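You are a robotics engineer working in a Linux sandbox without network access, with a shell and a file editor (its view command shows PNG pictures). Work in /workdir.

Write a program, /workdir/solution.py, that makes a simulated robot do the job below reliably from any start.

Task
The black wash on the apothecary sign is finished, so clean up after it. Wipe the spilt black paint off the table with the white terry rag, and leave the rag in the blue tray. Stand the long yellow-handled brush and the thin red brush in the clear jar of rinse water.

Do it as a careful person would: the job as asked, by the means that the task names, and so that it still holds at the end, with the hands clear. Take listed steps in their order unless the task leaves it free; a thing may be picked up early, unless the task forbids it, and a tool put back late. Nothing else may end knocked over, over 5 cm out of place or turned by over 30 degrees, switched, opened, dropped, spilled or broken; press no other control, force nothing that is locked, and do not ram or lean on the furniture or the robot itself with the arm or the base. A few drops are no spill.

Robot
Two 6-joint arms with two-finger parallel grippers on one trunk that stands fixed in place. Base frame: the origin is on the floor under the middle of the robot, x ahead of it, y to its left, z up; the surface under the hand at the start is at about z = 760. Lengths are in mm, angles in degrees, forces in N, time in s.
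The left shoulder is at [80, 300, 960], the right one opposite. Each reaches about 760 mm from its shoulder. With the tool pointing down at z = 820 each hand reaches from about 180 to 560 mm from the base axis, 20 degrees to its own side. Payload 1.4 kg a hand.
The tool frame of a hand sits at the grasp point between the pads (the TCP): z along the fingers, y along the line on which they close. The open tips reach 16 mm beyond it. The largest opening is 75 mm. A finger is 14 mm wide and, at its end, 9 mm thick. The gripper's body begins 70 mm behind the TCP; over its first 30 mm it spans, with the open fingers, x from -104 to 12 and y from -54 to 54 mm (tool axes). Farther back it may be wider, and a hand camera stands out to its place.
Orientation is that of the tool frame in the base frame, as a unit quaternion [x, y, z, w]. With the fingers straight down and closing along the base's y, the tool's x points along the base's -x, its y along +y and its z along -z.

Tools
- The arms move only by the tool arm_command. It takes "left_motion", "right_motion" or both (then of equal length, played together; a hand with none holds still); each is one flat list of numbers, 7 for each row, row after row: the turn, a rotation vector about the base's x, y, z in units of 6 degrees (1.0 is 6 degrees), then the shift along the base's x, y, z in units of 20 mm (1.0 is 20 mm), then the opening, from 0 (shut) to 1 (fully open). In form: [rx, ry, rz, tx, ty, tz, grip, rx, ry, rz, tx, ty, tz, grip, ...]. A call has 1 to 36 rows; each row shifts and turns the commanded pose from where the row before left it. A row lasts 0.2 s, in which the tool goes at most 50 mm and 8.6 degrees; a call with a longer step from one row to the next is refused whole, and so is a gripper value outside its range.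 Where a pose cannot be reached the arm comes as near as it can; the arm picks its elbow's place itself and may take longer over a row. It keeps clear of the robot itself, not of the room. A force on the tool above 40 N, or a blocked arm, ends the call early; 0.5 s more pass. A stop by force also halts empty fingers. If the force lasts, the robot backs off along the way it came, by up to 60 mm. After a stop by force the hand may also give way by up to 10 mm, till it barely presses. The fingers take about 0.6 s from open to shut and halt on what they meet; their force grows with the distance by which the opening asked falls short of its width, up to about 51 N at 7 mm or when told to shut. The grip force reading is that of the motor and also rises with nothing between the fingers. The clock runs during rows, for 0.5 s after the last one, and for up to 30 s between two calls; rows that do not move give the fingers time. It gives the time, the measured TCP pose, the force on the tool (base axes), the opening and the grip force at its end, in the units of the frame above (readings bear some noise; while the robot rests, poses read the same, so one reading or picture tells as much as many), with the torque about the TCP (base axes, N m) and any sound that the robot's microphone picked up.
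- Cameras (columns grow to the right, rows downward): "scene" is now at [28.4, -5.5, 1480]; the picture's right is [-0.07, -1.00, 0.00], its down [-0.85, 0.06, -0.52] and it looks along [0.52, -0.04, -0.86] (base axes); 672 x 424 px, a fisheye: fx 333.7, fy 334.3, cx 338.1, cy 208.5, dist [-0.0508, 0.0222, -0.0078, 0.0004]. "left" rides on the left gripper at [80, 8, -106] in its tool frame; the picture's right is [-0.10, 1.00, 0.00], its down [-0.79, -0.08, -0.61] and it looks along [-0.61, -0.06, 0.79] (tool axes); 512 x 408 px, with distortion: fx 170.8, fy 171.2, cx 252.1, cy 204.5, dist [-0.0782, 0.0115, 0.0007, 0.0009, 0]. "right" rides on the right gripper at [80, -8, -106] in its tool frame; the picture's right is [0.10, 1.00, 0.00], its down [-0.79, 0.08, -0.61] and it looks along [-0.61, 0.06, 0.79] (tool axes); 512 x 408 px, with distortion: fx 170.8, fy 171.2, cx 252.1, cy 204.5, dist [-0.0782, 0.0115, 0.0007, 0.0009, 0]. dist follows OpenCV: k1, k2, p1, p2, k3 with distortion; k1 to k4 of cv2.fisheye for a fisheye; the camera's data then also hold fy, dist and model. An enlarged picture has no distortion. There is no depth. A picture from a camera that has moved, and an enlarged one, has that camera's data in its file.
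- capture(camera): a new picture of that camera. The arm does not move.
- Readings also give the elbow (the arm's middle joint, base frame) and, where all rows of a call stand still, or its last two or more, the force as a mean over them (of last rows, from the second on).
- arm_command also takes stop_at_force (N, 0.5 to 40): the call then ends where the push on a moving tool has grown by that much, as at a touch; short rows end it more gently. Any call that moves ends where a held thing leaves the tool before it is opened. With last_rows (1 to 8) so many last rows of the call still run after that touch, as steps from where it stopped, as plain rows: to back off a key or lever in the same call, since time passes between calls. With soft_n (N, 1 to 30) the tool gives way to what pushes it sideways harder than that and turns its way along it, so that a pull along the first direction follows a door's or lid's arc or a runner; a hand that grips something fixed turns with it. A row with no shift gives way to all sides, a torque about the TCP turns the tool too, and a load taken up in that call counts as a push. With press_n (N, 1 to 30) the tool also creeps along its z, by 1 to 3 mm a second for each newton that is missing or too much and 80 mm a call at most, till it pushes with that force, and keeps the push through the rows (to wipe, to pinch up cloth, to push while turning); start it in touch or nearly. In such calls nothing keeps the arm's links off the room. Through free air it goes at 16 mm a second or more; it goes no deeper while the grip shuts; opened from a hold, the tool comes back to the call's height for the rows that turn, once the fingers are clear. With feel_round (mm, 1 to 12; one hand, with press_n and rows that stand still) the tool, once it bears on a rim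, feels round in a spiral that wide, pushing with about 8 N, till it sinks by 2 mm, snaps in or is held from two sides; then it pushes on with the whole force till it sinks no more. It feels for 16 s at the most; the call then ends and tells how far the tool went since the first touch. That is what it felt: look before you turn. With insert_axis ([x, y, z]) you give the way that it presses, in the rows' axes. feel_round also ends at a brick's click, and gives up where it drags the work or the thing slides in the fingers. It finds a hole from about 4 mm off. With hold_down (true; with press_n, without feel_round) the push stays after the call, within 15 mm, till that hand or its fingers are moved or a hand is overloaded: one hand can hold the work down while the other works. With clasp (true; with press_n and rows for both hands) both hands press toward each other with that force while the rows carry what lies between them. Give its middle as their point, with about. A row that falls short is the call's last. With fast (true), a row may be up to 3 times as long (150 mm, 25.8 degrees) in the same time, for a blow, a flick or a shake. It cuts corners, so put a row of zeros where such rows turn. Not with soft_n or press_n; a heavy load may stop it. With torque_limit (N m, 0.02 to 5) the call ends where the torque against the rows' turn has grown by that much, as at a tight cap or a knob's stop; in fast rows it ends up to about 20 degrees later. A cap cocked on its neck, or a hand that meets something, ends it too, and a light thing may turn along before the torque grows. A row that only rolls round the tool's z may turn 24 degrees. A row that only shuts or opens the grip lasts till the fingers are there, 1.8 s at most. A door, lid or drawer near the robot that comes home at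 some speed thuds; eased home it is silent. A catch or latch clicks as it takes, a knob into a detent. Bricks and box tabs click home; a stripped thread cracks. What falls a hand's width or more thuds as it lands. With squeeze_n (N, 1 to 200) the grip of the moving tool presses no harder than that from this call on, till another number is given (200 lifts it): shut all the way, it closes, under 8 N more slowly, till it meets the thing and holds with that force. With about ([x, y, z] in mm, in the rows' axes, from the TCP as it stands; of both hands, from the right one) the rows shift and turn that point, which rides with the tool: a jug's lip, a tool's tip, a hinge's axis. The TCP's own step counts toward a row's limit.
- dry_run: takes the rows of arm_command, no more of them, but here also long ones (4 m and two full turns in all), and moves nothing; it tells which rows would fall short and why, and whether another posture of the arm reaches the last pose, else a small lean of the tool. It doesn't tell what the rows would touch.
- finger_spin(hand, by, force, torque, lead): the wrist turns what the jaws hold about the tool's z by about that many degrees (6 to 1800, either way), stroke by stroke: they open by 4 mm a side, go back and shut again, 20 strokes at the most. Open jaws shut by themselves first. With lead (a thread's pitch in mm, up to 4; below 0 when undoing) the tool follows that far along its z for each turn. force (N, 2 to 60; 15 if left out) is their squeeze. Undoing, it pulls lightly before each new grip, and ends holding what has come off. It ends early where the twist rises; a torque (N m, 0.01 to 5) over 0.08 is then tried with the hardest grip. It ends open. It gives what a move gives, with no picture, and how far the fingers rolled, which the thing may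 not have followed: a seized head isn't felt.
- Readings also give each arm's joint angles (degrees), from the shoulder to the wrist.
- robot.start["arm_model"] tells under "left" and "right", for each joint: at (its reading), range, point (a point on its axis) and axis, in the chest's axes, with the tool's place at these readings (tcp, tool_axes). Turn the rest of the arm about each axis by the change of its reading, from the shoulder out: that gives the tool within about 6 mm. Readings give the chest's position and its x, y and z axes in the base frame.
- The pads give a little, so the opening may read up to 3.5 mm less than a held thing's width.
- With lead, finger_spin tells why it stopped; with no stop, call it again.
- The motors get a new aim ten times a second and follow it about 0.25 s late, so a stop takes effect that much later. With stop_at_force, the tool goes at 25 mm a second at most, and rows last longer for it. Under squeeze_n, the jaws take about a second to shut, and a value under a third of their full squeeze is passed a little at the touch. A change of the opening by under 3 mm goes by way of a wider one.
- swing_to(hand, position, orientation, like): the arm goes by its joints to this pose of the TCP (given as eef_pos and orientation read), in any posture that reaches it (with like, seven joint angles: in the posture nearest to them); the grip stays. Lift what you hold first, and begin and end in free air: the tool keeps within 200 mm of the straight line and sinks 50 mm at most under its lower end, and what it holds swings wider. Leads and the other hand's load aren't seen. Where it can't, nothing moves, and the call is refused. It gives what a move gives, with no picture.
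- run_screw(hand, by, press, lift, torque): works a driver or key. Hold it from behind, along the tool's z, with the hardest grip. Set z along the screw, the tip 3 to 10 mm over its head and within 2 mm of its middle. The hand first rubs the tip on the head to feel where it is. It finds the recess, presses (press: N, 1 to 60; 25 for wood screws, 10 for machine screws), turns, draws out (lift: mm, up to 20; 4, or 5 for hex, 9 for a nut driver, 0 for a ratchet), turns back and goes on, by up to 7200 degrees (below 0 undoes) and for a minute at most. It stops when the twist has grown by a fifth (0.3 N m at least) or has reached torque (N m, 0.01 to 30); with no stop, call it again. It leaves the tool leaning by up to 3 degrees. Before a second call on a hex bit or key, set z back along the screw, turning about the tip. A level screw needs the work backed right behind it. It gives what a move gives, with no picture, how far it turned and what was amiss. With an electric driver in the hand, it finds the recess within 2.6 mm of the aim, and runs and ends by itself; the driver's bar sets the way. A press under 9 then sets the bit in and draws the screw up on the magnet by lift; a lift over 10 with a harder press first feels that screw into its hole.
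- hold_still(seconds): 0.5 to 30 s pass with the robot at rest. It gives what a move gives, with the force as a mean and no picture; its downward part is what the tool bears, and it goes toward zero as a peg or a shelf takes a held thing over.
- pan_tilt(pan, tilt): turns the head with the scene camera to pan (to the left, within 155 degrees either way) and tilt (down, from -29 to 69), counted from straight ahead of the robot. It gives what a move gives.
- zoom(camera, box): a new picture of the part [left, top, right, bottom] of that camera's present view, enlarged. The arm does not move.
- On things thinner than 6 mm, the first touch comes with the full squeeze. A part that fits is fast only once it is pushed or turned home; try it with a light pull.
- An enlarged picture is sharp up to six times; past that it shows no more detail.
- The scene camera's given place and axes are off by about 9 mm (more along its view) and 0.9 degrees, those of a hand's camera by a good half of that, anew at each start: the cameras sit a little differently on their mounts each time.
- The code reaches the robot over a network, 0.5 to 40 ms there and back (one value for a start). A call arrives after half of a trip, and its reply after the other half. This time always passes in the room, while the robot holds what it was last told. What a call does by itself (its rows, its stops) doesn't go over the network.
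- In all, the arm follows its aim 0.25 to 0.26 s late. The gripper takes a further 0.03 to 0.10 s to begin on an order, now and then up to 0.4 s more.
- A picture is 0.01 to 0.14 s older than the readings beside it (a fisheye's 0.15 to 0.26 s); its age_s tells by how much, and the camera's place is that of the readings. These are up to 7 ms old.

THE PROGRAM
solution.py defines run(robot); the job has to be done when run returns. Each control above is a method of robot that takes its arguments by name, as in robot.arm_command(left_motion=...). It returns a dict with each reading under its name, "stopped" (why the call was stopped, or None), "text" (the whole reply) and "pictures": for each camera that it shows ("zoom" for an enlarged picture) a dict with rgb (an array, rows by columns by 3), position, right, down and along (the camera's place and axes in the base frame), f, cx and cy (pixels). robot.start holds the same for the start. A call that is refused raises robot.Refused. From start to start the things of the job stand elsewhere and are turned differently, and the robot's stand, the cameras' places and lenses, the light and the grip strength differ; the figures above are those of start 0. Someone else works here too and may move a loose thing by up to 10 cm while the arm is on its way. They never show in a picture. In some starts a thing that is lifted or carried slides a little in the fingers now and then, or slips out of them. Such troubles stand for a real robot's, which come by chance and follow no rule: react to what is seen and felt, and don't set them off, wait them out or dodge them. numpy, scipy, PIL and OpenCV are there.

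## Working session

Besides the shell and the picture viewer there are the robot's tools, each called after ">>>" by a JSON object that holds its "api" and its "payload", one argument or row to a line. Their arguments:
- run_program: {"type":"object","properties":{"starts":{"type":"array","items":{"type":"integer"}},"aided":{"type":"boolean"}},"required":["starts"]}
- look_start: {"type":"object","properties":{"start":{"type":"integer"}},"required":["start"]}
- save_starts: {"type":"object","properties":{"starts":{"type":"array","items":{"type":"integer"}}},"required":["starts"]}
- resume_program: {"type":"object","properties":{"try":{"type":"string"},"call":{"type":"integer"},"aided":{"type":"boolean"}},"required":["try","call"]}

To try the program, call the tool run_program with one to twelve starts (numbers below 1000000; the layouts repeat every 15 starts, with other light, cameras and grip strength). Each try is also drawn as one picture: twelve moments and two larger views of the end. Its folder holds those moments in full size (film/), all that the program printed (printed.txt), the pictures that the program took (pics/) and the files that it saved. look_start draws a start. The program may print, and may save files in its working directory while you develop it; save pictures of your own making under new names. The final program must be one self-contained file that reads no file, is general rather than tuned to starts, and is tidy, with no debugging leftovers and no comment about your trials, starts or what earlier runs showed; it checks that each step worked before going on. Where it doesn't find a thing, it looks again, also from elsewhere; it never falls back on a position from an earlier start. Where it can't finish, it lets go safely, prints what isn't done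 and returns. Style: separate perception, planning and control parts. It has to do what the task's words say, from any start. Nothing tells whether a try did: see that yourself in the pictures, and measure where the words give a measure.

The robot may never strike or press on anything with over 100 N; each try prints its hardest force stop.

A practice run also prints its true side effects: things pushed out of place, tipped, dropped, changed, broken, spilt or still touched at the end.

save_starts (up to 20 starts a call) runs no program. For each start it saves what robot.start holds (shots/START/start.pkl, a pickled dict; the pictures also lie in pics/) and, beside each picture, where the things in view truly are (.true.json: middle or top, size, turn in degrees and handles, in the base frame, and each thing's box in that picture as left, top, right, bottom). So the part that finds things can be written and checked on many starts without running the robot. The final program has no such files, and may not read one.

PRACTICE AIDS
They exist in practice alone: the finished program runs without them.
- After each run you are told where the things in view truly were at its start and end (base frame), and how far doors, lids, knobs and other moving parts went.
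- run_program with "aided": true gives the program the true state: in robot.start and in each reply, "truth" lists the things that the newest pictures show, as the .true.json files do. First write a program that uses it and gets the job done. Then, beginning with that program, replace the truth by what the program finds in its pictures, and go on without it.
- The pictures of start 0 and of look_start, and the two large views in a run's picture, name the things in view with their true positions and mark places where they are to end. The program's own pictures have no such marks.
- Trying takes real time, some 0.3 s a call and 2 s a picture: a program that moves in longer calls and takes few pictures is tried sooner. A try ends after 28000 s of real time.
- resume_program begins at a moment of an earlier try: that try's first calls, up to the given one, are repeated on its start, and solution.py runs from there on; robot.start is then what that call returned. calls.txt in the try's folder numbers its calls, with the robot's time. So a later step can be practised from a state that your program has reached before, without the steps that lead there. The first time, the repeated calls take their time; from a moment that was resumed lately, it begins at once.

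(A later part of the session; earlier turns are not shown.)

```bash
cd /workdir && cat parts/p2b_finders.py parts/p2c_checks.py
```

```text
# ======================================================================================
# Perception: finding the things of the job
# ======================================================================================

Tray = namedtuple("Tray", "middle axis")
Patch = namedtuple("Patch", "middle axis points")
# tip is the end of the bristles, and pointing the way from the handle toward it.
Stick = namedtuple("Stick", "tip pointing scale match")
# room is the distance to the nearest clutter, and inland that to the table's edge.
Ground = namedtuple("Ground", "chart room inland")

# The jar's rim, neck and ribs: heights, radius, the play that the camera's own error calls for, and weight.
JAR_RINGS = [((129,), JAR_RIM_RADIUS, 1, 2), ((118,), JAR_RIM_RADIUS, 1, 1),
             ((68, 82, 96), JAR_RADIUS, 5, 1), ((14, 27, 40, 54), JAR_RADIUS, 9, 1)]
JAR_SCALES = np.arange(0.95, 1.055, 0.01)


def yellow_paint(chart):
    return ramp(chart.red, 0.04, 0.14) * ramp(-chart.blue, 0.1, 0.3) * ramp(chart.red, 0.5, 0.36)


def red_paint(chart):
    return ramp(chart.red + 0.8 * np.minimum(chart.blue, 0), 0.12, 0.4)


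def red_paint_or_bristles(chart):
    return ramp(chart.red, 0.08, 0.35) * ramp(chart.red + 0.8 * np.minimum(chart.blue, 0), -0.05, 0.05)


@dataclass(eq=False)
class Brush:
    name: str
    length: float
    lying_height: float
    bands: list  # the coloured stretches: from and to in mm from the tip, and their widths there
    handle: callable  # how much a colour is that of the handle
    marks: callable  # how much it is that of any band
    holds: tuple  # distances from the tip at which to hold it, the best first
    tilts: tuple  # how far the fingers may tip toward the bristles
    side_tilt: float  # how far they may tip across the brush
    drops: tuple  # heights over the jar's floor at which to let go
    release: float  # the opening that lets it go there

    def __str__(self):
        return self.name


YELLOW_BRUSH = Brush("yellow brush", 330.0, 7.0, [(78, 161, 13, 12), (186, 300, 11.5, 7)], yellow_paint, yellow_paint,
                     (175, 160, 195, 215, 135), (-36, -24, -12, 0, 12, 24, 36), 16.0, (4, 16), 34.0)
RED_BRUSH = Brush("red brush", 180.0, 3.0, [(1, 15, 6, 6), (49, 180, 6, 6)], red_paint, red_paint_or_bristles,
                  (145, 130, 100), (-30, -20, -10, 0, 10, 20, 30), 10.0, (12, 24), 22.0)
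BRUSHES = (YELLOW_BRUSH, RED_BRUSH)


def brush_points(brush, stick):
    """Points along the brush, from its tip to the end of its handle."""
    return stick.tip - np.arange(0, brush.length + 1, 15.0)[:, None] * stick.pointing


def in_tool_frame(stick, pose):
    return stick._replace(tip=(stick.tip - pose.p) @ pose.R, pointing=stick.pointing @ pose.R)


def in_base_frame(held, pose):
    return held._replace(tip=pose.p + pose.R @ held.tip, pointing=pose.R @ held.pointing)


def as_patch(chart, mask):
    points = chart.points[mask]
    middle = points.mean(0)
    return Patch(middle, np.linalg.svd(points - middle, full_matrices=False)[2][0], points)


def table_top(chart):
    """The part of the chart that the table covers, with all that lies on it; things may cut the bare part in two."""
    parts = chart.patches(chart.morph(chart.bare(), cv2.MORPH_OPEN, 6) > 0, 2000)
    top = np.zeros(chart.seen.shape, np.uint8)
    if parts:
        bare = np.any([part for part in parts if part.sum() > 0.06 * max(map(np.sum, parts))], axis=0)
        cv2.fillConvexPoly(top, cv2.convexHull(cv2.findNonZero(bare.astype(np.uint8))), 1)
    return top > 0


def behind_jar(chart, jar, border):
    """The part of a level chart that is seen through the jar."""
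    mask = np.zeros(chart.seen.shape, bool)
    if jar is not None:
        eye = chart.pictures[0].eye
        for height in np.linspace(0, JAR_HEIGHT, 8):
            spread = (eye[2] - chart.corner[2]) / (eye[2] - TABLE_Z - height)
            middle = eye + (jar + height * UP - eye) * spread
            mask |= np.linalg.norm(chart.points - middle, axis=-1) < JAR_RADIUS * spread + border
    return mask


def map_ground(pictures, middle, half, jar, flat):
    """Where the table is, and where it is cluttered; flat are points on things known to be low."""
    chart = Chart(pictures, on_table(middle), half, 3.0)
    clutter = ~chart.bare() & ~behind_jar(chart, jar, 3) & ~chart.near(flat, 15)
    clutter = chart.morph(chart.morph(clutter, cv2.MORPH_OPEN, 9), cv2.MORPH_CLOSE, 9) > 0
    return Ground(chart, *(ndimage.distance_transform_edt(mask) * chart.step for mask in (~clutter, table_top(chart))))


def tray_blue(chart):
    return chart.seen & (chart.smooth(chart.warmth, 1.0) < -0.16) & (chart.red < -0.06) & (chart.blue > 0)


def find_tray(pictures, middle, half):
    """The blue patch with the tray's outline."""
    chart = Chart(pictures, on_table(middle, TRAY_HEIGHT / 2), half, 1.5)
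    best, least = None, 30.0
    for mask in chart.patches(chart.morph(tray_blue(chart), cv2.MORPH_CLOSE, 4) > 0, 3000):
        corners = chart.place(cv2.boxPoints(cv2.minAreaRect(np.argwhere(mask).astype(np.float32))))
        sides = sorted((corners[1] - corners[0], corners[2] - corners[1]), key=np.linalg.norm, reverse=True)
        misfit = np.abs(np.linalg.norm(sides, axis=1) - 2 * TRAY_HALF - 5).sum()
        if misfit < least:
            best, least = Tray(on_table(corners.mean(0)), unit(sides[0])), misfit
    return best


def jar_guesses(pictures, middle, half):
    """Places, the likeliest first, where the table bears a disc with the murky tint of the rinse water."""
    chart = Chart(pictures, on_table(middle, 20), half, 3.0)
    warmth, shade = chart.smooth(chart.warmth, 3), chart.smooth(chart.shade, 3)
    murky = ramp(warmth, 0.03, 0.07) * ramp(warmth, 0.25, 0.17) * ramp(-shade, 0.2, 0.35) * ramp(-shade, 0.9, 0.7)
    kernel = disc(48 / chart.step).astype(np.float32)
    share = cv2.filter2D((murky * table_top(chart) * chart.seen).astype(np.float32), -1, kernel / kernel.sum())
    share = chart.smooth(share, 6)
    guesses = []
    while len(guesses) < 3 and share.max() > 0.3:
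        guesses.append(on_table(chart.points[share == share.max()][0]))
        share[np.linalg.norm(chart.points[..., :2] - guesses[-1][:2], axis=-1) < 90] = 0
    return guesses


def fit_jar(picture, guess, reach=36):
    """The middle of the jar's foot, from its rim and ribs in a close picture; None if they don't stand out."""
    colour = picture.relative_colour()
    pixels_per_mm = picture.focal[0] / picture.depth(guess + 0.5 * JAR_HEIGHT * UP)
    tint = 3 * (colour[..., 1] - colour[..., 2]) + 0.6 * colour[..., 0]
    ridges = np.clip(blur(tint, 0.9 * pixels_per_mm) - blur(tint, 2.6 * pixels_per_mm), -0.05, 0.05) * picture.seen
    offsets = (np.moveaxis(np.indices((2 * reach + 121,) * 2), 0, -1) - reach - 60) @ np.eye(3)[:2]
    from_middle = np.linalg.norm(offsets[reach:-reach, reach:-reach], axis=-1)
    scores = np.zeros((len(JAR_SCALES), 2 * reach + 1, 2 * reach + 1))
    for heights, radius, play, weight in JAR_RINGS:
        uv = [picture.project(guess + offsets + h * UP).astype(np.float32) for h in heights]
        plane = np.mean([cv2.remap(ridges, at, None, cv2.INTER_LINEAR) for at in uv], axis=0)
        for score, scale in zip(scores, JAR_SCALES):
            ring = ramp(np.abs(from_middle - scale * radius), 1, 0).astype(np.float32)
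            score += weight * ndimage.maximum_filter(cv2.matchTemplate(plane, ring / ring.sum(), cv2.TM_CCORR), play)
    if scores.max() < max(scores.mean() + 6.2 * scores.std(), 0.06):
        return None
    return guess + offsets[60:-60, 60:-60][scores.max(0) == scores.max()][0]


def find_spill(pictures, middle, half, jar):
    """The even, dark grey patch with a sharp edge that has the bare table round it."""
    chart = Chart(pictures, on_table(middle), half, 1.5)
    shade, red, blue = (chart.smooth(c, 1.5) for c in (chart.shade, chart.red, chart.blue))
    grey = (shade < -0.42) & (shade > -0.85) & (np.abs(red) < 0.05) & (np.abs(blue + 0.03) < 0.055)
    grey &= chart.seen & table_top(chart) & ~behind_jar(chart, jar, -4)
    best, most = None, 0.0
    for mask in chart.patches(chart.morph(grey, cv2.MORPH_OPEN, 4) > 0, 300):
        away = ndimage.distance_transform_edt(~mask) * chart.step
        round_it = (away > 4) & (away < 10) & chart.seen
        light = np.mean(shade[round_it] > np.median(shade[mask]) + 0.33) if round_it.any() else 0
        score = light * np.mean(chart.bare()[round_it]) * min(mask.sum() * chart.step ** 2, 2500) if light > 0.45 else 0
        if score > most:
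            best, most = as_patch(chart, mask), score
    return best


def white_cloth(chart, jar):
    """Where the chart is as light and warm as the rag, and where it is as red as the rag's stain."""
    shade, red, blue = (chart.smooth(c, 1.5) for c in (chart.shade, chart.red, chart.blue))
    warmth = red - blue
    white = (shade + 1.5 * warmth > 0.13) | ((warmth > 0.045) & (shade > -0.35) & ~behind_jar(chart, jar, 4))
    white &= (np.abs(warmth - 0.06) < 0.1) & (red > -0.02) & chart.seen
    return white, chart.morph(chart.seen & (red > 0.12) & (blue > -0.02), cv2.MORPH_OPEN, 6) > 0


def find_rag(pictures, middle, half, jar, left_at=None, first_ground=None):
    """The white patch with the crimson stain.

    Where the stain is folded away, a plain patch will do that lies near where the hand left the rag, on
    ground that was free at first.
    """
    chart = Chart(pictures, on_table(middle, 10), half, 1.5)
    white, stain = white_cloth(chart, jar)
    crimson = stain & (chart.smooth(chart.red, 1.5) > 0.4) & (chart.smooth(chart.blue, 1.5) > 0.02)
    solid = ndimage.binary_fill_holes(chart.morph(white | stain, cv2.MORPH_CLOSE, 2) > 0)
    best, least = None, 220.0
    for core in chart.patches(ndimage.distance_transform_edt(solid) * chart.step > 17, 100):
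        mask = solid & (ndimage.distance_transform_edt(~core) * chart.step < 24)
        if not 2000 < mask.sum() * chart.step ** 2 < 26000 or np.mean(white[mask]) < 0.5:
            continue
        patch, doubt = as_patch(chart, mask), np.inf
        if np.sum(mask & crimson) * chart.step ** 2 > 60:
            doubt = -np.sum(mask & crimson)
        elif left_at is not None and np.mean(first_ground.chart.read(first_ground.room, patch.points) > 0) > 0.4:
            doubt = np.linalg.norm(patch.middle[:2] - left_at[:2])
        if doubt < least:
            best, least = patch._replace(middle=on_table(patch.middle)), doubt
    return best


def beyond_walls(tray, points):
    """How far the points lie outside the tray's walls, seen from above; below zero inside."""
    axes = np.array([tray.axis, np.cross(UP, tray.axis)])
    return (np.abs((points - tray.middle) @ axes.T) - TRAY_HALF).max(-1)


def find_rag_at_tray(pictures, tray, jar):
    """The patch that hides the tray's blue, with any white cloth that hangs out from it."""
    chart = Chart(pictures, tray.middle + 20 * UP, 230, 1.5)
    beyond = beyond_walls(tray, chart.points)
    covered = chart.seen & (beyond < -4) & (chart.smooth(chart.warmth, 1.5) > -0.08) & ~behind_jar(chart, jar, 4)
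    cloth = chart.morph(covered | np.any(white_cloth(chart, jar), axis=0), cv2.MORPH_CLOSE, 3)
    for mask in chart.patches(chart.morph(cloth, cv2.MORPH_OPEN, 8) > 0, 2000):
        if np.sum(mask & covered) * chart.step ** 2 > 1200:
            patch = as_patch(chart, mask)
            return patch._replace(middle=on_table(patch.middle))
    return None


def strongest_lines(chart, weight, length, count):
    """The middles and directions of the straight stretches that gather most of the weight."""
    points, weights = chart.points[weight > 0.2], weight[weight > 0.2]
    lines = []
    while len(lines) < count and len(points) > 20:
        flat, best = (points - chart.corner) @ chart.axes.T, (0,)
        for angle in np.arange(0, 180, 2.0):
            cells = (flat @ turn(UP, angle)[:2, :2] / 3).astype(int)
            low = cells.min(0)
            votes = np.zeros(cells.max(0) - low + 1, np.float32)
            np.add.at(votes, tuple((cells - low).T), weights)
            votes = cv2.boxFilter(votes, -1, (3, int(length / 3)), normalize=False, borderType=cv2.BORDER_CONSTANT)
            if votes.max() > best[0]:
                best = (votes.max(), angle, (np.unravel_index(np.argmax(votes), votes.shape) + low + 0.5) * 3)
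        middle = chart.corner + (turn(UP, best[1])[:2, :2] @ best[2]) @ chart.axes
        way = heading(best[1])[:2] @ chart.axes
        for _ in range(3):
            inside = segment_distance(points, middle - 0.6 * length * way, middle + 0.6 * length * way) < 9
            middle = np.average(points[inside], axis=0, weights=weights[inside])
            way = np.linalg.svd((points[inside] - middle) * np.sqrt(weights[inside, None]), full_matrices=False)[2][0]
        lines.append((middle, way))
        points, weights = points[~inside], weights[~inside]
    return lines


def match_bands(chart, brush, middle, way, scales, pointing):
    """Slide the brush's bands along a line to where they fit best; both ways round unless the pointing is known."""
    strip = Chart(chart.pictures, middle, (1.2 * brush.length, 15), 1.0, (way, np.cross(np.cross(*chart.axes), way)))
    marks = brush.marks(strip)
    width = np.maximum(marks[:, 7:24].sum(1) - 17 * np.minimum(marks[:, :4].mean(1), marks[:, -4:].mean(1)), 0)
    seen = strip.seen[:, 11:20].all(1)
    width = np.minimum(width, 1.3 * max(band[2] for band in brush.bands))[seen]
    along = dot(strip.points[:, 15] - middle, way)[seen]
    best = Stick(middle, way, 1.0, 0.0)
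    for sign, scale in product((1, -1) if pointing is None else [np.sign(dot(way, pointing))], scales):
        tips = np.arange(0, 1.05 * scale * brush.length)
        from_tip = (tips[:, None] - sign * along) / scale
        expected = sum(ramp(from_tip, a - 1.5, a + 1.5) * ramp(from_tip, b + 1.5, b - 1.5)
                       * np.interp(from_tip, (a, b), (wide, narrow)) for a, b, wide, narrow in brush.bands)
        near = (from_tip > -40) & (from_tip < brush.length + 50)
        match = expected @ width / np.sqrt((expected ** 2).sum(1) * (near @ width ** 2) + 1e-6)
        match *= ramp((expected > 1).sum(1), 15, 45) * ramp(expected @ width / ((expected ** 2).sum(1) + 1e-6), 0.1, 0.3)
        match -= 0.02 * abs(scale - 1)
        if match.max() > best.match:
            best = Stick(middle + sign * tips[np.argmax(match)] * way, sign * way, scale, match.max())
    return best


def find_stick(chart, brush, allowed=True, scales=(1.0,), least=0.85, pointing=None):
    """The brush as it appears on the chart."""
    paint = brush.handle(chart) * chart.seen
    thin = (paint - chart.morph(paint, cv2.MORPH_OPEN, 10)) * allowed
    length = brush.bands[-1][1] - max(brush.bands[0][0], 49)
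    sticks = [match_bands(chart, brush, *line, scales, pointing) for line in strongest_lines(chart, thin, length, 3)]
    best = max(sticks, key=lambda stick: stick.match, default=None)
    return best if best is not None and best.match > least else None


def find_lying_brush(pictures, middle, half, brush, jar):
    """The brush on the table; one that seems to lie right through the jar is rather standing in it."""
    chart = Chart(pictures, on_table(middle, brush.lying_height), half, 1.5)
    stick = find_stick(chart, brush, table_top(chart), (0.96, 0.98, 1.0, 1.02, 1.04))
    if stick and jar is not None and segment_distance(jar, *brush_points(brush, stick)[[0, -1]]) < JAR_RADIUS - 15:
        return None
    return stick


# ======================================================================================
# Perception: checking on things whose place is roughly known
# ======================================================================================

def outline(table, name):
    """Points whose hull covers a thing that the table is known to bear."""
    ring = heading(np.arange(0, 360, 30.0))
    if name == "jar":
        return table.jar + np.concatenate([JAR_RADIUS * ring, JAR_RIM_RADIUS * ring + JAR_HEIGHT * UP])
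    if name == "tray":
        along, across = TRAY_HALF[:, None] * [table.tray.axis, np.cross(UP, table.tray.axis)]
        return table.tray.middle + [a * along + b * across + h * UP for a, b, h in product((-1, 1), (-1, 1), (0, 25))]
    if name == "rag":
        return table.rag.points
    return brush_points(name, table.lying[name])


def has_moved(before, after, points):
    """Whether two pictures from one place differ where the points lie; False where the robot hides them."""
    region = np.zeros(before.seen.shape, np.uint8)
    cv2.fillConvexPoly(region, cv2.convexHull(before.project(points).astype(np.int32)), 1)
    region = (cv2.dilate(region, disc(3)) & cv2.erode(before.seen & after.seen, disc(3))) > 0
    logs = [np.log(picture.rgb.astype(np.float32) + 12) for picture in (before, after)]
    old, new = (np.clip(blur(log, 0.8) - blur(log, 2.5), -0.1, 0.1)[region] for log in logs)
    return np.sum((old - new) ** 2) > 0.5 * (np.sum(old ** 2) + np.sum(new ** 2)) + 2e-4 * old.size + 0.1


def find_brush_below(picture, brush, expected, place):
    """The lying brush in the picture of a hand that hovers over this place on it."""
    chart = Chart([picture], place, 130, 1.0)
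    near = chart.near(brush_points(brush, expected)[2:], 45)
    seen = find_stick(chart, brush, near, np.arange(0.9, 1.11, 0.02), 0.9, expected.pointing)
    if seen is None:
        return None
    # An error in the camera's height scales the brush about the point straight below.
    tip = seen.tip + dot(seen.tip - picture.eye, seen.pointing) * (1 / seen.scale - 1) * seen.pointing
    alike = dot(seen.pointing, expected.pointing) > 0.94 and abs(dot(tip - expected.tip, seen.pointing)) < 50
    return seen._replace(tip=tip, scale=1.0) if alike else None


def find_tray_below(picture, expected):
    """The tray in a hand camera's picture, where the fingers and the rag may hide much of it.

    Its outline is laid where it takes in the most blue and the least bare table.
    """
    sides = np.array([expected.axis, np.cross(UP, expected.axis)])
    chart = Chart([picture], expected.middle + TRAY_HEIGHT * UP, TRAY_HALF + 75, 1.5, sides)
    blue = tray_blue(chart)
    size = (2 * TRAY_HALF / chart.step).astype(int)
    share = ndimage.uniform_filter(blue - 0.15 * (chart.bare() & ~blue), size, mode="constant")
    if share.max() < 0.15:
        return None
    return expected._replace(middle=on_table(chart.points[share > share.max() - 0.004].mean(0)))


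def find_carried_brush(picture, brush, held, pose):
    """The brush in the tool frame as the picture shows it, given how it was thought to be held."""
    expected = in_base_frame(held, pose)
    across = unit(np.cross(expected.pointing, expected.tip - picture.eye))
    middle = expected.tip - 0.45 * brush.length * expected.pointing
    chart = Chart([picture], middle, (0.5 * brush.length + 60, 130), 1.0, (expected.pointing, across))
    seen = find_stick(chart, brush, scales=np.arange(0.6, 1.41, 0.025), least=0.8, pointing=expected.pointing)
    if seen is None:
        return None
    from_tip = np.array([[0.3], [0.7]]) * brush.length
    rays = unit(seen.tip - seen.scale * from_tip * seen.pointing - picture.eye)
    hold = dot(held.tip, held.pointing)

    def varied(change):
        pointing = Rotation.from_rotvec(np.radians(change[:3])).apply(held.pointing)
        return Stick(held.tip + change[3:] @ pose.R + hold * (pointing - held.pointing), pointing, 1.0, seen.match)

    # One view leaves the depth open: a brush most likely pivots about the closing line or hangs higher or lower.
    def misfit(change):
        stick = in_base_frame(varied(change), pose)
        off_ray = np.cross(stick.tip - from_tip * stick.pointing - picture.eye, rays)
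        return np.r_[off_ray.ravel() / 3.0, change / [3, 9, 3, 7, 7, 11]]

    fit = least_squares(misfit, np.zeros(6))
    return varied(fit.x) if fit.cost < 25 else None


def find_standing_brush(picture, brush, jar):
    """The brush with its tip on the jar's floor and its shaft on the rim, if it is seen so."""
    colour = namedtuple("Colour", "shade red blue")(*np.moveaxis(picture.relative_colour(), -1, 0))
    pixels_per_mm = picture.focal[0] / max(picture.depth(jar), 100.0)
    marks = blur(brush.handle(colour), 1.5 * pixels_per_mm)
    in_front = blur(sum(other.handle(colour) for other in BRUSHES if other is not brush), pixels_per_mm) > 0.5
    visible = (picture.seen & (~in_front | (marks > 0.3))).astype(np.uint8)
    x, y, bearing = combinations(np.arange(-48, 49, 6), np.arange(-48, 49, 6), np.arange(0, 360, 4))
    inside = np.hypot(x, y) < 50
    feet = jar + np.c_[x, y, np.full(len(x), JAR_FLOOR)][inside]
    pointing = unit(feet - jar - JAR_HEIGHT * UP - (JAR_RIM_RADIUS - 6) * heading(bearing[inside]))
    from_tip = np.arange(40, brush.length + 45, 4.0)
    expected = sum(((from_tip > a) & (from_tip < b)) for a, b, _, _ in brush.bands).astype(float)
    uv = picture.project(feet[:, None] - from_tip[:, None] * pointing[:, None]).astype(np.float32)
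    seen = cv2.remap(visible, uv, None, cv2.INTER_NEAREST)
    found = cv2.remap(marks, uv, None, cv2.INTER_LINEAR) * seen
    match = found @ expected / np.sqrt((seen @ expected + 1e-6) * np.sum(found ** 2, 1) + 1e-6)
    match *= ramp(found @ expected / expected.sum(), 0.05, 0.4) ** 0.25
    i = np.argmax(match)
    return Stick(feet[i], pointing[i], 1.0, match[i]) if match[i] > 0.75 else None


def find_residue(picture, spill):
    """The parts on and round the spill that aren't seen to be clean table; None if there are none."""
    chart = Chart([picture], spill.middle, 130, 1.0)
    shade = chart.smooth(chart.shade, 1.5)
    darkness = chart.smooth(chart.morph(shade, cv2.MORPH_CLOSE, 36), 6) - shade
    grey = (np.abs(chart.smooth(chart.warmth, 1.5)) < 0.1) & chart.seen
    smears = (darkness > 0.06) & grey & chart.near(spill.points, 14)
    stains = chart.patches(smears | (~chart.bare() & chart.near(spill.points, 2)), 25)
    return as_patch(chart, np.any(stains, axis=0)) if stains else None


def is_in_tray(rag, tray, leeway):
    """Whether the rag lies well inside the tray's walls."""
    if rag is None or tray is None:
        return False
    return max(beyond_walls(tray, rag.middle) + 32, np.percentile(beyond_walls(tray, rag.points), 92) - 3) < leeway
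```

```bash
cd /workdir && cat parts/p4_control.py parts/p5_job.py
```

```text
# ======================================================================================
# Control: moving the arms and taking pictures
# ======================================================================================

EMPTY_WIDTH = 1.2


class Setback(Exception):
    """Something went other than planned, so it is time to look again."""


class NotFound(Setback):
    """A thing or a way wasn't found; that goes better with the hands empty."""


def between(a, b, share):
    twist = rotation_vector(b.R @ a.R.T)
    return Pose(a.p + share * (b.p - a.p), turn(twist, share * np.linalg.norm(twist)) @ a.R)


def apart(a, b, mm, degrees):
    """The distance between two poses, in steps of so many millimetres or degrees."""
    return max(np.linalg.norm(b.p - a.p) / mm, np.linalg.norm(rotation_vector(b.R @ a.R.T)) / degrees)


class Arm:
    """One arm.

    aim is the pose it was last told, and pose is where its soft joints have got to. held is what the hand
    holds, and in_hand where that is in the tool frame. way_out is the pose in free air to back out to.
    """

    ROWS_PER_CALL = 36

    def __init__(self, robot, hand):
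        self.robot, self.hand = robot, hand
        self.note(robot.start)
        self.aim, self.opening = self.pose, min(self.width, FULL_OPENING)
        self.held = self.in_hand = self.last_held = None
        self.way_out = forward(hand, self.joints - [0, 12, 0, 0, 0, 0])

    def note(self, reply):
        position, orientation = reply[f"{self.hand}_eef_pos"], reply[f"{self.hand}_orientation"]
        self.pose = Pose(np.array(position, float), Rotation.from_quat(orientation).as_matrix())
        self.width = reply[f"{self.hand}_gripper_width"]

    @property
    def joints(self):
        return inverse(self.hand, self.pose, stretch=True)

    @property
    def load(self):
        if self.held is None:
            return None
        return RAG_LOAD if self.held == "rag" else brush_load(self.held, self.in_hand)

    def follow(self, poses):
        """Play one row for each pose."""
        for first in range(0, len(poses), self.ROWS_PER_CALL):
            rows, aim = [], self.aim
            for pose in poses[first:first + self.ROWS_PER_CALL]:
                rows += [*rotation_vector(pose.R @ aim.R.T) / 6, *(pose.p - aim.p) / 20, self.opening / FULL_OPENING]
                aim = pose
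            reply = self.robot.arm_command(**{f"{self.hand}_motion": [float(value) for value in rows]})
            self.note(reply)
            self.aim = self.pose if reply["stopped"] else aim
            if self.held is not None and self.width < EMPTY_WIDTH:
                lost, self.held = self.held, None
                raise Setback(f"the {lost} slipped out of the {self.hand} hand")
            if reply["stopped"]:
                raise Setback(reply["stopped"])

    def glide(self, *corners, mm=15.0):
        """Straight lines through the poses, at so many millimetres a row."""
        poses = [self.aim]
        for corner in corners:
            start, count = poses[-1], int(apart(poses[-1], corner, mm, 5.0)) + 1
            poses += [between(start, corner, (i + 1) / count) for i in range(count)]
        self.follow(poses[1:])

    def travel(self, table, goal, slack=18.0):
        """Go to these joint angles by a route that keeps clear of everything.

        Ending farther off than the joints' slack explains means that rows fell short, so the aim is set anew.
        """
        start = inverse(self.hand, self.aim, stretch=True)
        route = plan_route(table, self.hand, start, goal, max(self.opening, self.width), self.load)
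        if route is None:
            raise Setback(f"there is no clear way for the {self.hand} arm")
        self.way_out = None
        mm, degrees = (40.0, 7.5) if self.held is None else (28.0, 6.0)
        poses = []
        for a, b in zip(route, route[1:]):
            fine = forward(self.hand, np.linspace(a, b, 21))
            pace = max(apart(Pose(*u), Pose(*v), mm, degrees) for u, v in zip(zip(*fine), list(zip(*fine))[1:]))
            count = int(max(20 * pace, np.abs(b - a).max() / degrees)) + 1
            poses += [Pose(*pose) for pose in zip(*forward(self.hand, np.linspace(a, b, count + 1)[1:]))]
        self.follow(poses + poses[-1:])
        if apart(self.pose, self.aim, slack, slack / 3) > 1:
            self.aim = self.pose
            self.glide(poses[-1])

    def park(self, table):
        if np.abs(self.joints - parked(self.hand)).max() > 8:
            self.travel(table, parked(self.hand), slack=7.0)

    def corrected(self, target, gain=1.0):
        """The aim that makes up for how far the hand is from the target."""
        twist = rotation_vector(target.R @ self.pose.R.T)
        return Pose(self.aim.p + gain * (target.p - self.pose.p), turn(twist, gain * np.linalg.norm(twist)) @ self.aim.R)

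    def reach(self, target, mm=15.0):
        """Go straight to the target, and make up for the joints' give, except in height."""
        self.glide(target, mm=mm)
        for _ in range(2):
            level = Pose(np.r_[target.p[:2], self.pose.p[2]], target.R)
            if apart(self.pose, level, 4.0, 2.5) > 1:
                self.glide(self.corrected(level))

    def lower(self, target, beyond, patience=1):
        """Sink toward the target, and up to so far beyond it, till so many steps in a row find the hand held up."""
        step, stalls = 7.0, 0
        while self.pose.p[2] > target.p[2] - beyond + 2 and stalls < patience and self.pose.p[2] - self.aim.p[2] < 40:
            height = self.pose.p[2]
            aim = self.corrected(Pose(np.r_[target.p[:2], height], target.R), 0.5)
            self.follow([shifted(aim, -step * UP)])
            stalls = stalls + 1 if height - self.pose.p[2] < 0.4 * step else 0

    def touch_down(self, target):
        """Set the fingertips on the table, and take the push off them so that they can slide on it."""
        self.lower(target, 16)
        if self.pose.p[2] > target.p[2] + 7:
            self.lower(target, 16)
        self.follow([shifted(self.aim, 6 * UP)])

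    def rub(self, corners):
        """Stroke to and fro, aiming past each corner by as much as the hand last trailed at that end."""
        trails = [np.zeros(3), np.zeros(3)]
        for corner in corners:
            self.glide(shifted(corner, trails[-2]))
            trail = (self.aim.p - self.pose.p) * [1, 1, 0]
            trails.append(unit(trail) * min(np.linalg.norm(trail), 40))

    def grip(self, thing, widest, sink=0.0):
        """Shut the fingers, sinking meanwhile; they open again unless they meet something as thin as the thing."""
        before, self.opening = self.opening, 0.0
        try:
            self.follow([shifted(self.aim, -share * sink * UP) for share in (0.5, 1, 1, 1, 1)])
            if not EMPTY_WIDTH < self.width < widest:
                raise Setback(f"the fingers missed the {thing}")
        except Setback:
            self.let_go(before)
            raise
        self.held = self.last_held = thing

    def let_go(self, opening):
        self.held = self.last_held = None
        self.opening = opening
        self.follow([self.aim] * 4)

    def back_out(self):
        """Rise off whatever the hand touches, and go straight to the way out."""
        if self.way_out is not None:
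            goal, self.way_out = self.way_out, None
            rise = np.clip(goal.p[2] - self.aim.p[2], 0, max(self.pose.p[2] - self.aim.p[2], 0) + 20)
            self.glide(*([shifted(self.aim, rise * UP)] if self.pose.p[2] < TABLE_Z + 80 else []), goal, mm=10.0)


class Eyes:
    """Pictures in which the parts that the robot hides are marked; offset corrects the head camera's place."""

    def __init__(self, robot, arms):
        self.robot, self.arms, self.view, self.offset = robot, arms, None, np.zeros(3)

    def hide_arms(self, picture, loads=True, but=None):
        for arm in self.arms:
            if arm is not but:
                centres, radii = arm_balls(arm.hand, arm.joints, arm.width, arm.load if loads else None)
                picture.hide_balls(centres, radii + 10)
            if arm.held == "rag":
                picture.hide_balls([arm.pose.p - 40 * UP], [85.0])
        return picture

    def turn_head(self, pan, tilt):
        self.robot.pan_tilt(pan=pan, tilt=tilt)
        self.robot.hold_still(seconds=0.5)

    def overview(self):
        self.view = self.hide_arms(Picture(self.robot.capture(camera="scene")["pictures"]["scene"], self.offset))
        return self.view

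    def close_up(self, points, border, loads=True):
        """An enlarged picture of the points and of so many pixels round them."""
        uv = self.view.project(np.asarray(points))
        side = min(np.ptp(uv, axis=0).max() + 2 * border, self.view.size.min())
        corner = np.clip((uv.min(0) + uv.max(0) - side) / 2, 0, self.view.size - side)
        box = [int(value) for value in (*corner, *(corner + side))]
        return self.hide_arms(Picture(self.robot.zoom(camera="scene", box=box)["pictures"]["zoom"], self.offset), loads)

    def table_views(self):
        """Enlarged pictures of the table's left and right half."""
        self.overview()
        corners = np.array([on_table((x, y)) for x in (200, 760) for y in (-40, 600)])
        return [self.close_up(corners * [1, side, 1], 10) for side in (1, -1)]

    def hand_view(self, arm):
        picture = Picture(self.robot.capture(camera=arm.hand)["pictures"][arm.hand])
        for side in (1, -1):
            tip = [(x, side * (arm.width / 2 + y), FINGER_TIP + 3) for x in (-12, 11) for y in (-4, 13)]
            root = [(x, side * (arm.width / 2 + y), -75) for x in (-80, 14) for y in (-4, 26)]
            picture.hide(arm.pose.p + np.array(tip + root) @ arm.pose.R.T, 2)
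        body = np.array(list(product((-104, 16), (-58, 58), (-66, -100))))
        picture.hide(arm.pose.p + body @ arm.pose.R.T, 2)
        return self.hide_arms(picture, but=arm)


# ======================================================================================
# The job: keeping track of the table
# ======================================================================================

WORK_MIDDLE, WORK_HALF = np.array([470.0, 20.0]), np.array([350.0, 680.0])
HEAD_TURNS = [(0.0, 58.0), (16.0, 48.0), (-16.0, 52.0)]
SURE_MATCH = 0.925


class Lookout:
    """Keeps what is known of the table up to date."""

    def __init__(self, robot, arms, table):
        self.arms, self.table, self.eyes = arms, table, Eyes(robot, arms)
        self.reference = self.first_ground = self.rag_left_at = None
        self.lifted, self.alarms, self.glimpses, self.calibrated_within = [], {}, {}, np.inf
        self.eyes.turn_head(*HEAD_TURNS[0])

    def step_aside(self, arm, places, radius):
        """Move an arm that holds something out of the view of these places."""
        sight = np.concatenate([place + radius * heading(np.arange(0, 360, 60.0)) for place in places])
        arm.travel(self.table, plan_wait(self.table, arm.hand, arm.joints, arm.width, arm.load, sight))

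    def clear_view(self):
        table = self.table
        for arm in self.arms:
            if arm.held is not None:
                places = [table.jar, table.tray.middle if table.tray and arm.held == "rag" else None]
                self.step_aside(arm, [on_table(WORK_MIDDLE) if p is None else p for p in places], 80)
            else:
                arm.park(table)

    def locate_jar(self, pictures):
        """Find the jar and the brushes that stand in it; nothing changes where it isn't seen."""
        for guess in jar_guesses(pictures, WORK_MIDDLE, WORK_HALF):
            view = self.eyes.close_up([guess, guess + JAR_HEIGHT * UP], 40)
            jar = fit_jar(view, guess)
            if jar is not None:
                self.table.set_jar(jar)
                self.look_into_jar(view, BRUSHES)
                return

    def look_into_jar(self, picture, brushes):
        for brush in brushes:
            if brush in self.lifted and all(arm.held is not brush for arm in self.arms):
                if stick := find_standing_brush(picture, brush, self.table.jar):
                    self.table.standing[brush] = stick

    def take_stock(self, pictures):
        """Find in the pictures whatever isn't known yet."""
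        table, area, held = self.table, (pictures, WORK_MIDDLE, WORK_HALF), [arm.held for arm in self.arms]
        unknown = [brush for brush in BRUSHES if not table.knows(brush) and brush not in held]
        if table.jar is None:
            self.locate_jar(pictures)
        else:
            for picture in pictures:
                self.look_into_jar(picture, unknown)
        table.tray = table.tray or find_tray(*area)
        table.spill = table.spill or find_spill(*area, table.jar)
        if table.rag is None and "rag" not in held:
            table.rag = table.tray and find_rag_at_tray(pictures, table.tray, table.jar)
            table.rag = table.rag or find_rag(*area, table.jar, self.rag_left_at, self.first_ground)
        for brush in unknown:
            lying, standing = find_lying_brush(*area, brush, table.jar), table.standing.get(brush)
            if lying and lying.match > max(standing.match + 0.02 if standing else 0, SURE_MATCH):
                table.lying[brush] = lying
                table.standing.pop(brush, None)
            elif lying:
                self.glimpses.setdefault(brush, lying)

    def survey(self):
        """Look over the whole table afresh."""
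        table = self.table
        self.clear_view()
        table.forget()
        self.glimpses.clear()
        pictures = self.eyes.table_views()
        self.reference, table.eye = self.eyes.view, self.eyes.view.eye
        self.take_stock(pictures)
        flat = [brush_points(*item) for item in table.lying.items()] + [p.points for p in (table.spill, table.rag) if p]
        table.ground = map_ground(pictures, WORK_MIDDLE, WORK_HALF, table.jar, np.concatenate(flat + [np.zeros((0, 3))]))
        self.first_ground = self.first_ground or table.ground

    def other_views(self):
        """Pictures of the table with the head turned, and then from the free hands."""
        for head_turn in HEAD_TURNS[1:]:
            self.eyes.turn_head(*head_turn)
            yield self.eyes.table_views()
        for arm in self.arms:
            for q in plan_lookouts(self.table, arm.hand) if all(a.held is None for a in self.arms) else ():
                arm.travel(self.table, q)
                pictures = [self.eyes.hand_view(arm)]
                arm.park(self.table)
                yield pictures

    def require(self, *things):
        """Make sure that the things are known: look from elsewhere, and at last settle for a doubtful glimpse."""
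        table = self.table
        if all(map(table.knows, things)):
            return
        try:
            for pictures in self.other_views():
                self.take_stock(pictures)
                if all(map(table.knows, things)):
                    return
        finally:
            self.eyes.turn_head(*HEAD_TURNS[0])
            self.reference = self.eyes.overview()
        for thing in (thing for thing in things if not table.knows(thing)):
            if thing not in self.glimpses:
                raise NotFound(f"the {thing} isn't to be seen")
            table.lying[thing] = self.glimpses[thing]

    def expect_unmoved(self, *things):
        """Compare with the last survey; an alarm isn't raised twice over a thing that proved to be in its place."""
        view = self.eyes.overview()
        for thing in filter(self.table.knows, things):
            points = outline(self.table, thing)
            proved = np.linalg.norm(points.mean(0) - self.alarms.get(thing, np.inf)) < 5
            if not proved and has_moved(self.reference, view, points):
                self.alarms[thing] = points.mean(0)
                raise Setback(f"the {thing} has moved")

    def calibrate(self, place, offset):
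        """Correct the head camera by how far off a hand found this place; the place nearest the jar counts."""
        distance, change = np.linalg.norm(place - self.table.jar), 0.8 * offset
        if distance < self.calibrated_within:
            self.calibrated_within = distance + 25
            self.eyes.offset += change
            self.reference.eye += change
            self.table.set_jar(self.table.jar + change)

    def look_at_hold(self, arm):
        points = np.r_[brush_points(arm.held, in_base_frame(arm.in_hand, arm.pose)), [self.table.jar]]
        return find_carried_brush(self.eyes.close_up(points, 30, loads=False), arm.held, arm.in_hand, arm.pose)

    def look_at_spill(self, arm):
        spill = self.table.spill
        self.step_aside(arm, [spill.middle], 55)
        return find_residue(self.eyes.close_up(spill.points, 35), spill)


# ======================================================================================
# The job: its steps
# ======================================================================================

TRIES_PER_STEP, MOST_ROUNDS, CLOSING_ROUNDS = 7, 36, 4

Step = namedtuple("Step", "words thing is_done do")


class Job:
    def __init__(self, robot):
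        self.robot, self.table = robot, Table()
        self.arms = {hand: Arm(robot, hand) for hand in HANDS}
        self.lookout = Lookout(robot, list(self.arms.values()), self.table)
        self.wiped, self.wipings, self.missed_pinches, self.stowings = False, 0, 0, 0
        self.residue = self.last_hover = None
        self.steps = [Step("wipe the spilt paint off the table", "rag", lambda: self.wiped, self.wipe),
                      Step("leave the rag in the tray", "rag", self.is_stowed, self.stow_rag)]
        self.steps += [Step(f"stand the {brush} in the jar", brush, partial(self.is_standing, brush),
                            partial(self.put_in_jar, brush)) for brush in BRUSHES]

    def is_stowed(self):
        """The oftener the rag has been set in the tray, the less neatly it need lie there."""
        leeway = 5.0 * max(self.stowings - 1, 0)
        return self.busy_arm("rag") is None and is_in_tray(self.table.rag, self.table.tray, leeway)

    def is_standing(self, brush):
        return brush in self.table.standing

    def busy_arm(self, thing=None):
        return next((arm for arm in self.arms.values() if arm.held is not None and thing in (None, arm.held)), None)

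    def work(self):
        """Take the first unfinished step, over and over, till each is done or has had its tries."""
        tries, in_doubt, put_down = Counter(), True, False
        for rounds_left in range(MOST_ROUNDS, 0, -1):
            try:
                if in_doubt:
                    self.recover()
                if in_doubt or self.busy_arm() is None:
                    self.lookout.survey()
                in_doubt, arm = False, self.busy_arm()
                steps = [step for step in self.steps if not step.is_done() and tries[step.words] < TRIES_PER_STEP]
                step = steps[0] if steps and rounds_left > CLOSING_ROUNDS else None
                if arm is not None and (put_down or step is None or step.thing != arm.held):
                    self.lay_down(arm)
                elif step is None:
                    return
                else:
                    tries[step.words] += 1
                    step.do()
                put_down = False
            except (Setback, self.robot.Refused) as trouble:
                print(f"Looking again: {trouble}")
                in_doubt, put_down = True, isinstance(trouble, NotFound)

    def recover(self):
        """Back out into free air, and see where the jar is before going any farther."""
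        if self.last_hover is not None:
            self.table.mishaps.append(self.last_hover)
            self.last_hover = None
        for arm in self.arms.values():
            if arm.last_held == "rag":
                self.lookout.rag_left_at, arm.last_held = arm.pose.p, arm.held
            arm.back_out()
        self.lookout.locate_jar(self.lookout.eyes.table_views())

    def approach(self, move, opening=None):
        if move.cost == np.inf:
            raise NotFound("no hand can get there")
        arm = self.arms[move.hand]
        if opening is not None:
            arm.opening = opening
        self.last_hover = (move.hand, inverse(move.hand, move.hover))
        arm.travel(self.table, self.last_hover[1])
        arm.way_out = move.hover
        return arm

    def lay_down(self, arm, move=None):
        """Lay what the hand holds on the bare table."""
        if arm.held == "rag":
            move = plan_wipe(self.table, arm.hand)
            self.lookout.rag_left_at = self.table.spill.middle
        elif move is None:
            move = plan_lay(self.table, arm.hand, arm.held, arm.in_hand, resting_places(self.table, arm.held))
        self.approach(move)
        self.lookout.expect_unmoved("jar", "tray")
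        arm.glide(shifted(move.pose, 25 * UP), mm=10.0)
        arm.touch_down(move.pose)
        arm.let_go(BRUSH_OPENING)
        arm.back_out()

    # ---------------------------------------------------------------- the rag

    def aligned_with_tray(self, arm, move):
        """The move, shifted by as much as the hand's camera and the head's disagree on the tray's place."""
        seen = find_tray_below(self.lookout.eyes.hand_view(arm), self.table.tray)
        if seen is not None:
            move = displaced(move, seen.middle - self.table.tray.middle)
            arm.way_out = move.hover
            arm.glide(move.hover)
        return move

    def take_rag(self):
        self.lookout.require("rag")
        move = min((plan_pinch(self.table, hand) for hand in HANDS), key=lambda option: option.cost)
        arm = self.approach(move, RAG_OPENING)
        self.lookout.expect_unmoved("rag", "jar")
        arm.in_hand = rag_in_hand(self.table.rag, move.pose)
        if self.table.tray_gap(self.table.rag.middle, 0) < 70:
            move = self.aligned_with_tray(arm, move)
        arm.glide(shifted(move.pose, 30 * UP))
        self.missed_pinches += 1
        arm.lower(move.pose, 16, patience=1 + self.missed_pinches)
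        arm.grip("rag", 45.0)
        self.missed_pinches, self.table.rag = 0, None
        arm.back_out()
        return arm

    def wipe(self):
        """One round of strokes over what is left of the paint, wider each time, and a look at the result."""
        self.lookout.require("jar", "spill")
        arm = self.busy_arm("rag") or self.take_rag()
        move = plan_wipe(self.table, arm.hand)
        self.approach(move)
        self.lookout.expect_unmoved("jar", "tray")
        arm.glide(shifted(move.pose, 30 * UP))
        arm.lower(move.pose, 18, patience=2)
        pressed = Pose(np.r_[move.pose.p[:2], arm.aim.p[2]], arm.aim.R)
        for zigzag in plan_strokes(self.table, self.residue or self.table.spill, self.wipings):
            arm.rub([shifted(pressed, corner) for corner in zigzag])
        arm.glide(pressed)
        self.wipings += 1
        arm.back_out()
        self.residue = self.lookout.look_at_spill(arm)
        self.wiped = self.residue is None

    def stow_rag(self):
        self.lookout.require("jar", "tray")
        if self.is_stowed():
            return
        arm = self.busy_arm("rag") or self.take_rag()
        move = plan_stow(self.table, arm.hand, arm.in_hand)
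        self.approach(move)
        self.lookout.expect_unmoved("jar", "tray")
        move = self.aligned_with_tray(arm, move)
        arm.reach(shifted(move.pose, 45 * UP), mm=10.0)
        arm.lower(move.pose, 0)
        arm.let_go(RAG_RELEASE)
        self.stowings += 1
        self.lookout.rag_left_at = arm.pose.p
        arm.back_out()

    # ---------------------------------------------------------------- the brushes

    def put_in_jar(self, brush):
        arm, relay = self.busy_arm(brush), None
        self.lookout.require("jar", *([brush] if arm is None else []))
        if self.is_standing(brush):
            return
        if arm is None:
            move, relay = plan_brush(self.table, brush, self.table.lying[brush])
            arm = self.take_brush(brush, move)
        if relay is None:
            self.stand_brush(arm)
        else:
            self.lay_down(arm, relay)

    def take_brush(self, brush, move):
        stick = self.table.lying[brush]
        arm = self.approach(move, BRUSH_OPENING)
        self.lookout.expect_unmoved(brush, "jar")
        place = stick.tip + dot(move.pose.p - stick.tip, stick.pointing) * stick.pointing
        seen = find_brush_below(self.lookout.eyes.hand_view(arm), brush, stick, place)
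        if seen is None:
            raise Setback(f"the {brush} isn't under the hand")
        swivel = turn(UP, azimuth(seen.pointing) - azimuth(stick.pointing))
        grasp = Pose(seen.tip + swivel @ (move.pose.p - stick.tip), swivel @ move.pose.R)
        self.lookout.calibrate(place, grasp.p - move.pose.p)
        arm.way_out = shifted(backed_off(grasp, 55), 20 * UP)
        arm.glide(shifted(grasp, 35 * UP), shifted(grasp, 20 * UP))
        arm.touch_down(grasp)
        arm.in_hand = in_tool_frame(stick, move.pose)
        arm.grip(brush, 16.0, sink=BRUSH_OPENING / 2 * abs(grasp.R[2, 1]))
        del self.table.lying[brush]
        self.lookout.lifted.append(brush)
        arm.back_out()
        return arm

    def hold_over_jar(self, arm):
        """Bring the brush upright over the jar, see how it is held, and return the Move that stands it inside."""
        brush = arm.held
        move = plan_stand(self.table, arm.hand, brush, arm.in_hand)
        for _ in range(3):
            self.approach(move)
            held = self.lookout.look_at_hold(arm)
            if held is None:
                raise NotFound(f"the {brush} isn't seen in the hand")
            arm.in_hand = held
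            move = plan_stand(self.table, arm.hand, brush, held, arm.pose)
            if move.cost < np.inf and apart(arm.pose, move.hover, 60.0, 20.0) < 1:
                return move
        raise NotFound(f"the {brush} doesn't keep still in the hand")

    def stand_brush(self, arm):
        brush, jar = arm.held, self.table.jar
        move = self.hold_over_jar(arm)
        self.lookout.expect_unmoved("jar")
        arm.way_out = move.hover
        arm.reach(move.hover)
        arm.glide(between(move.hover, move.pose, 0.4), mm=10.0)
        self.lookout.expect_unmoved("jar")
        held = self.lookout.look_at_hold(arm) or arm.in_hand
        if np.linalg.norm((in_base_frame(held, arm.pose).tip - jar)[:2]) > JAR_RIM_RADIUS - 4:
            arm.in_hand = held
            raise Setback(f"the {brush} has missed the jar's mouth")
        arm.reach(between(move.hover, move.pose, 0.8), mm=10.0)
        arm.lower(move.pose, 0)
        arm.let_go(brush.release)
        self.table.standing[brush] = in_base_frame(arm.in_hand, move.pose)
        arm.way_out = plan_withdrawal(arm.aim)
        arm.back_out()


def run(robot):
    job = Job(robot)
    job.work()
    undone = [step.words for step in job.steps if not step.is_done()]
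    print("Not done: " + "; ".join(undone) + "." if undone else "All done.")
```

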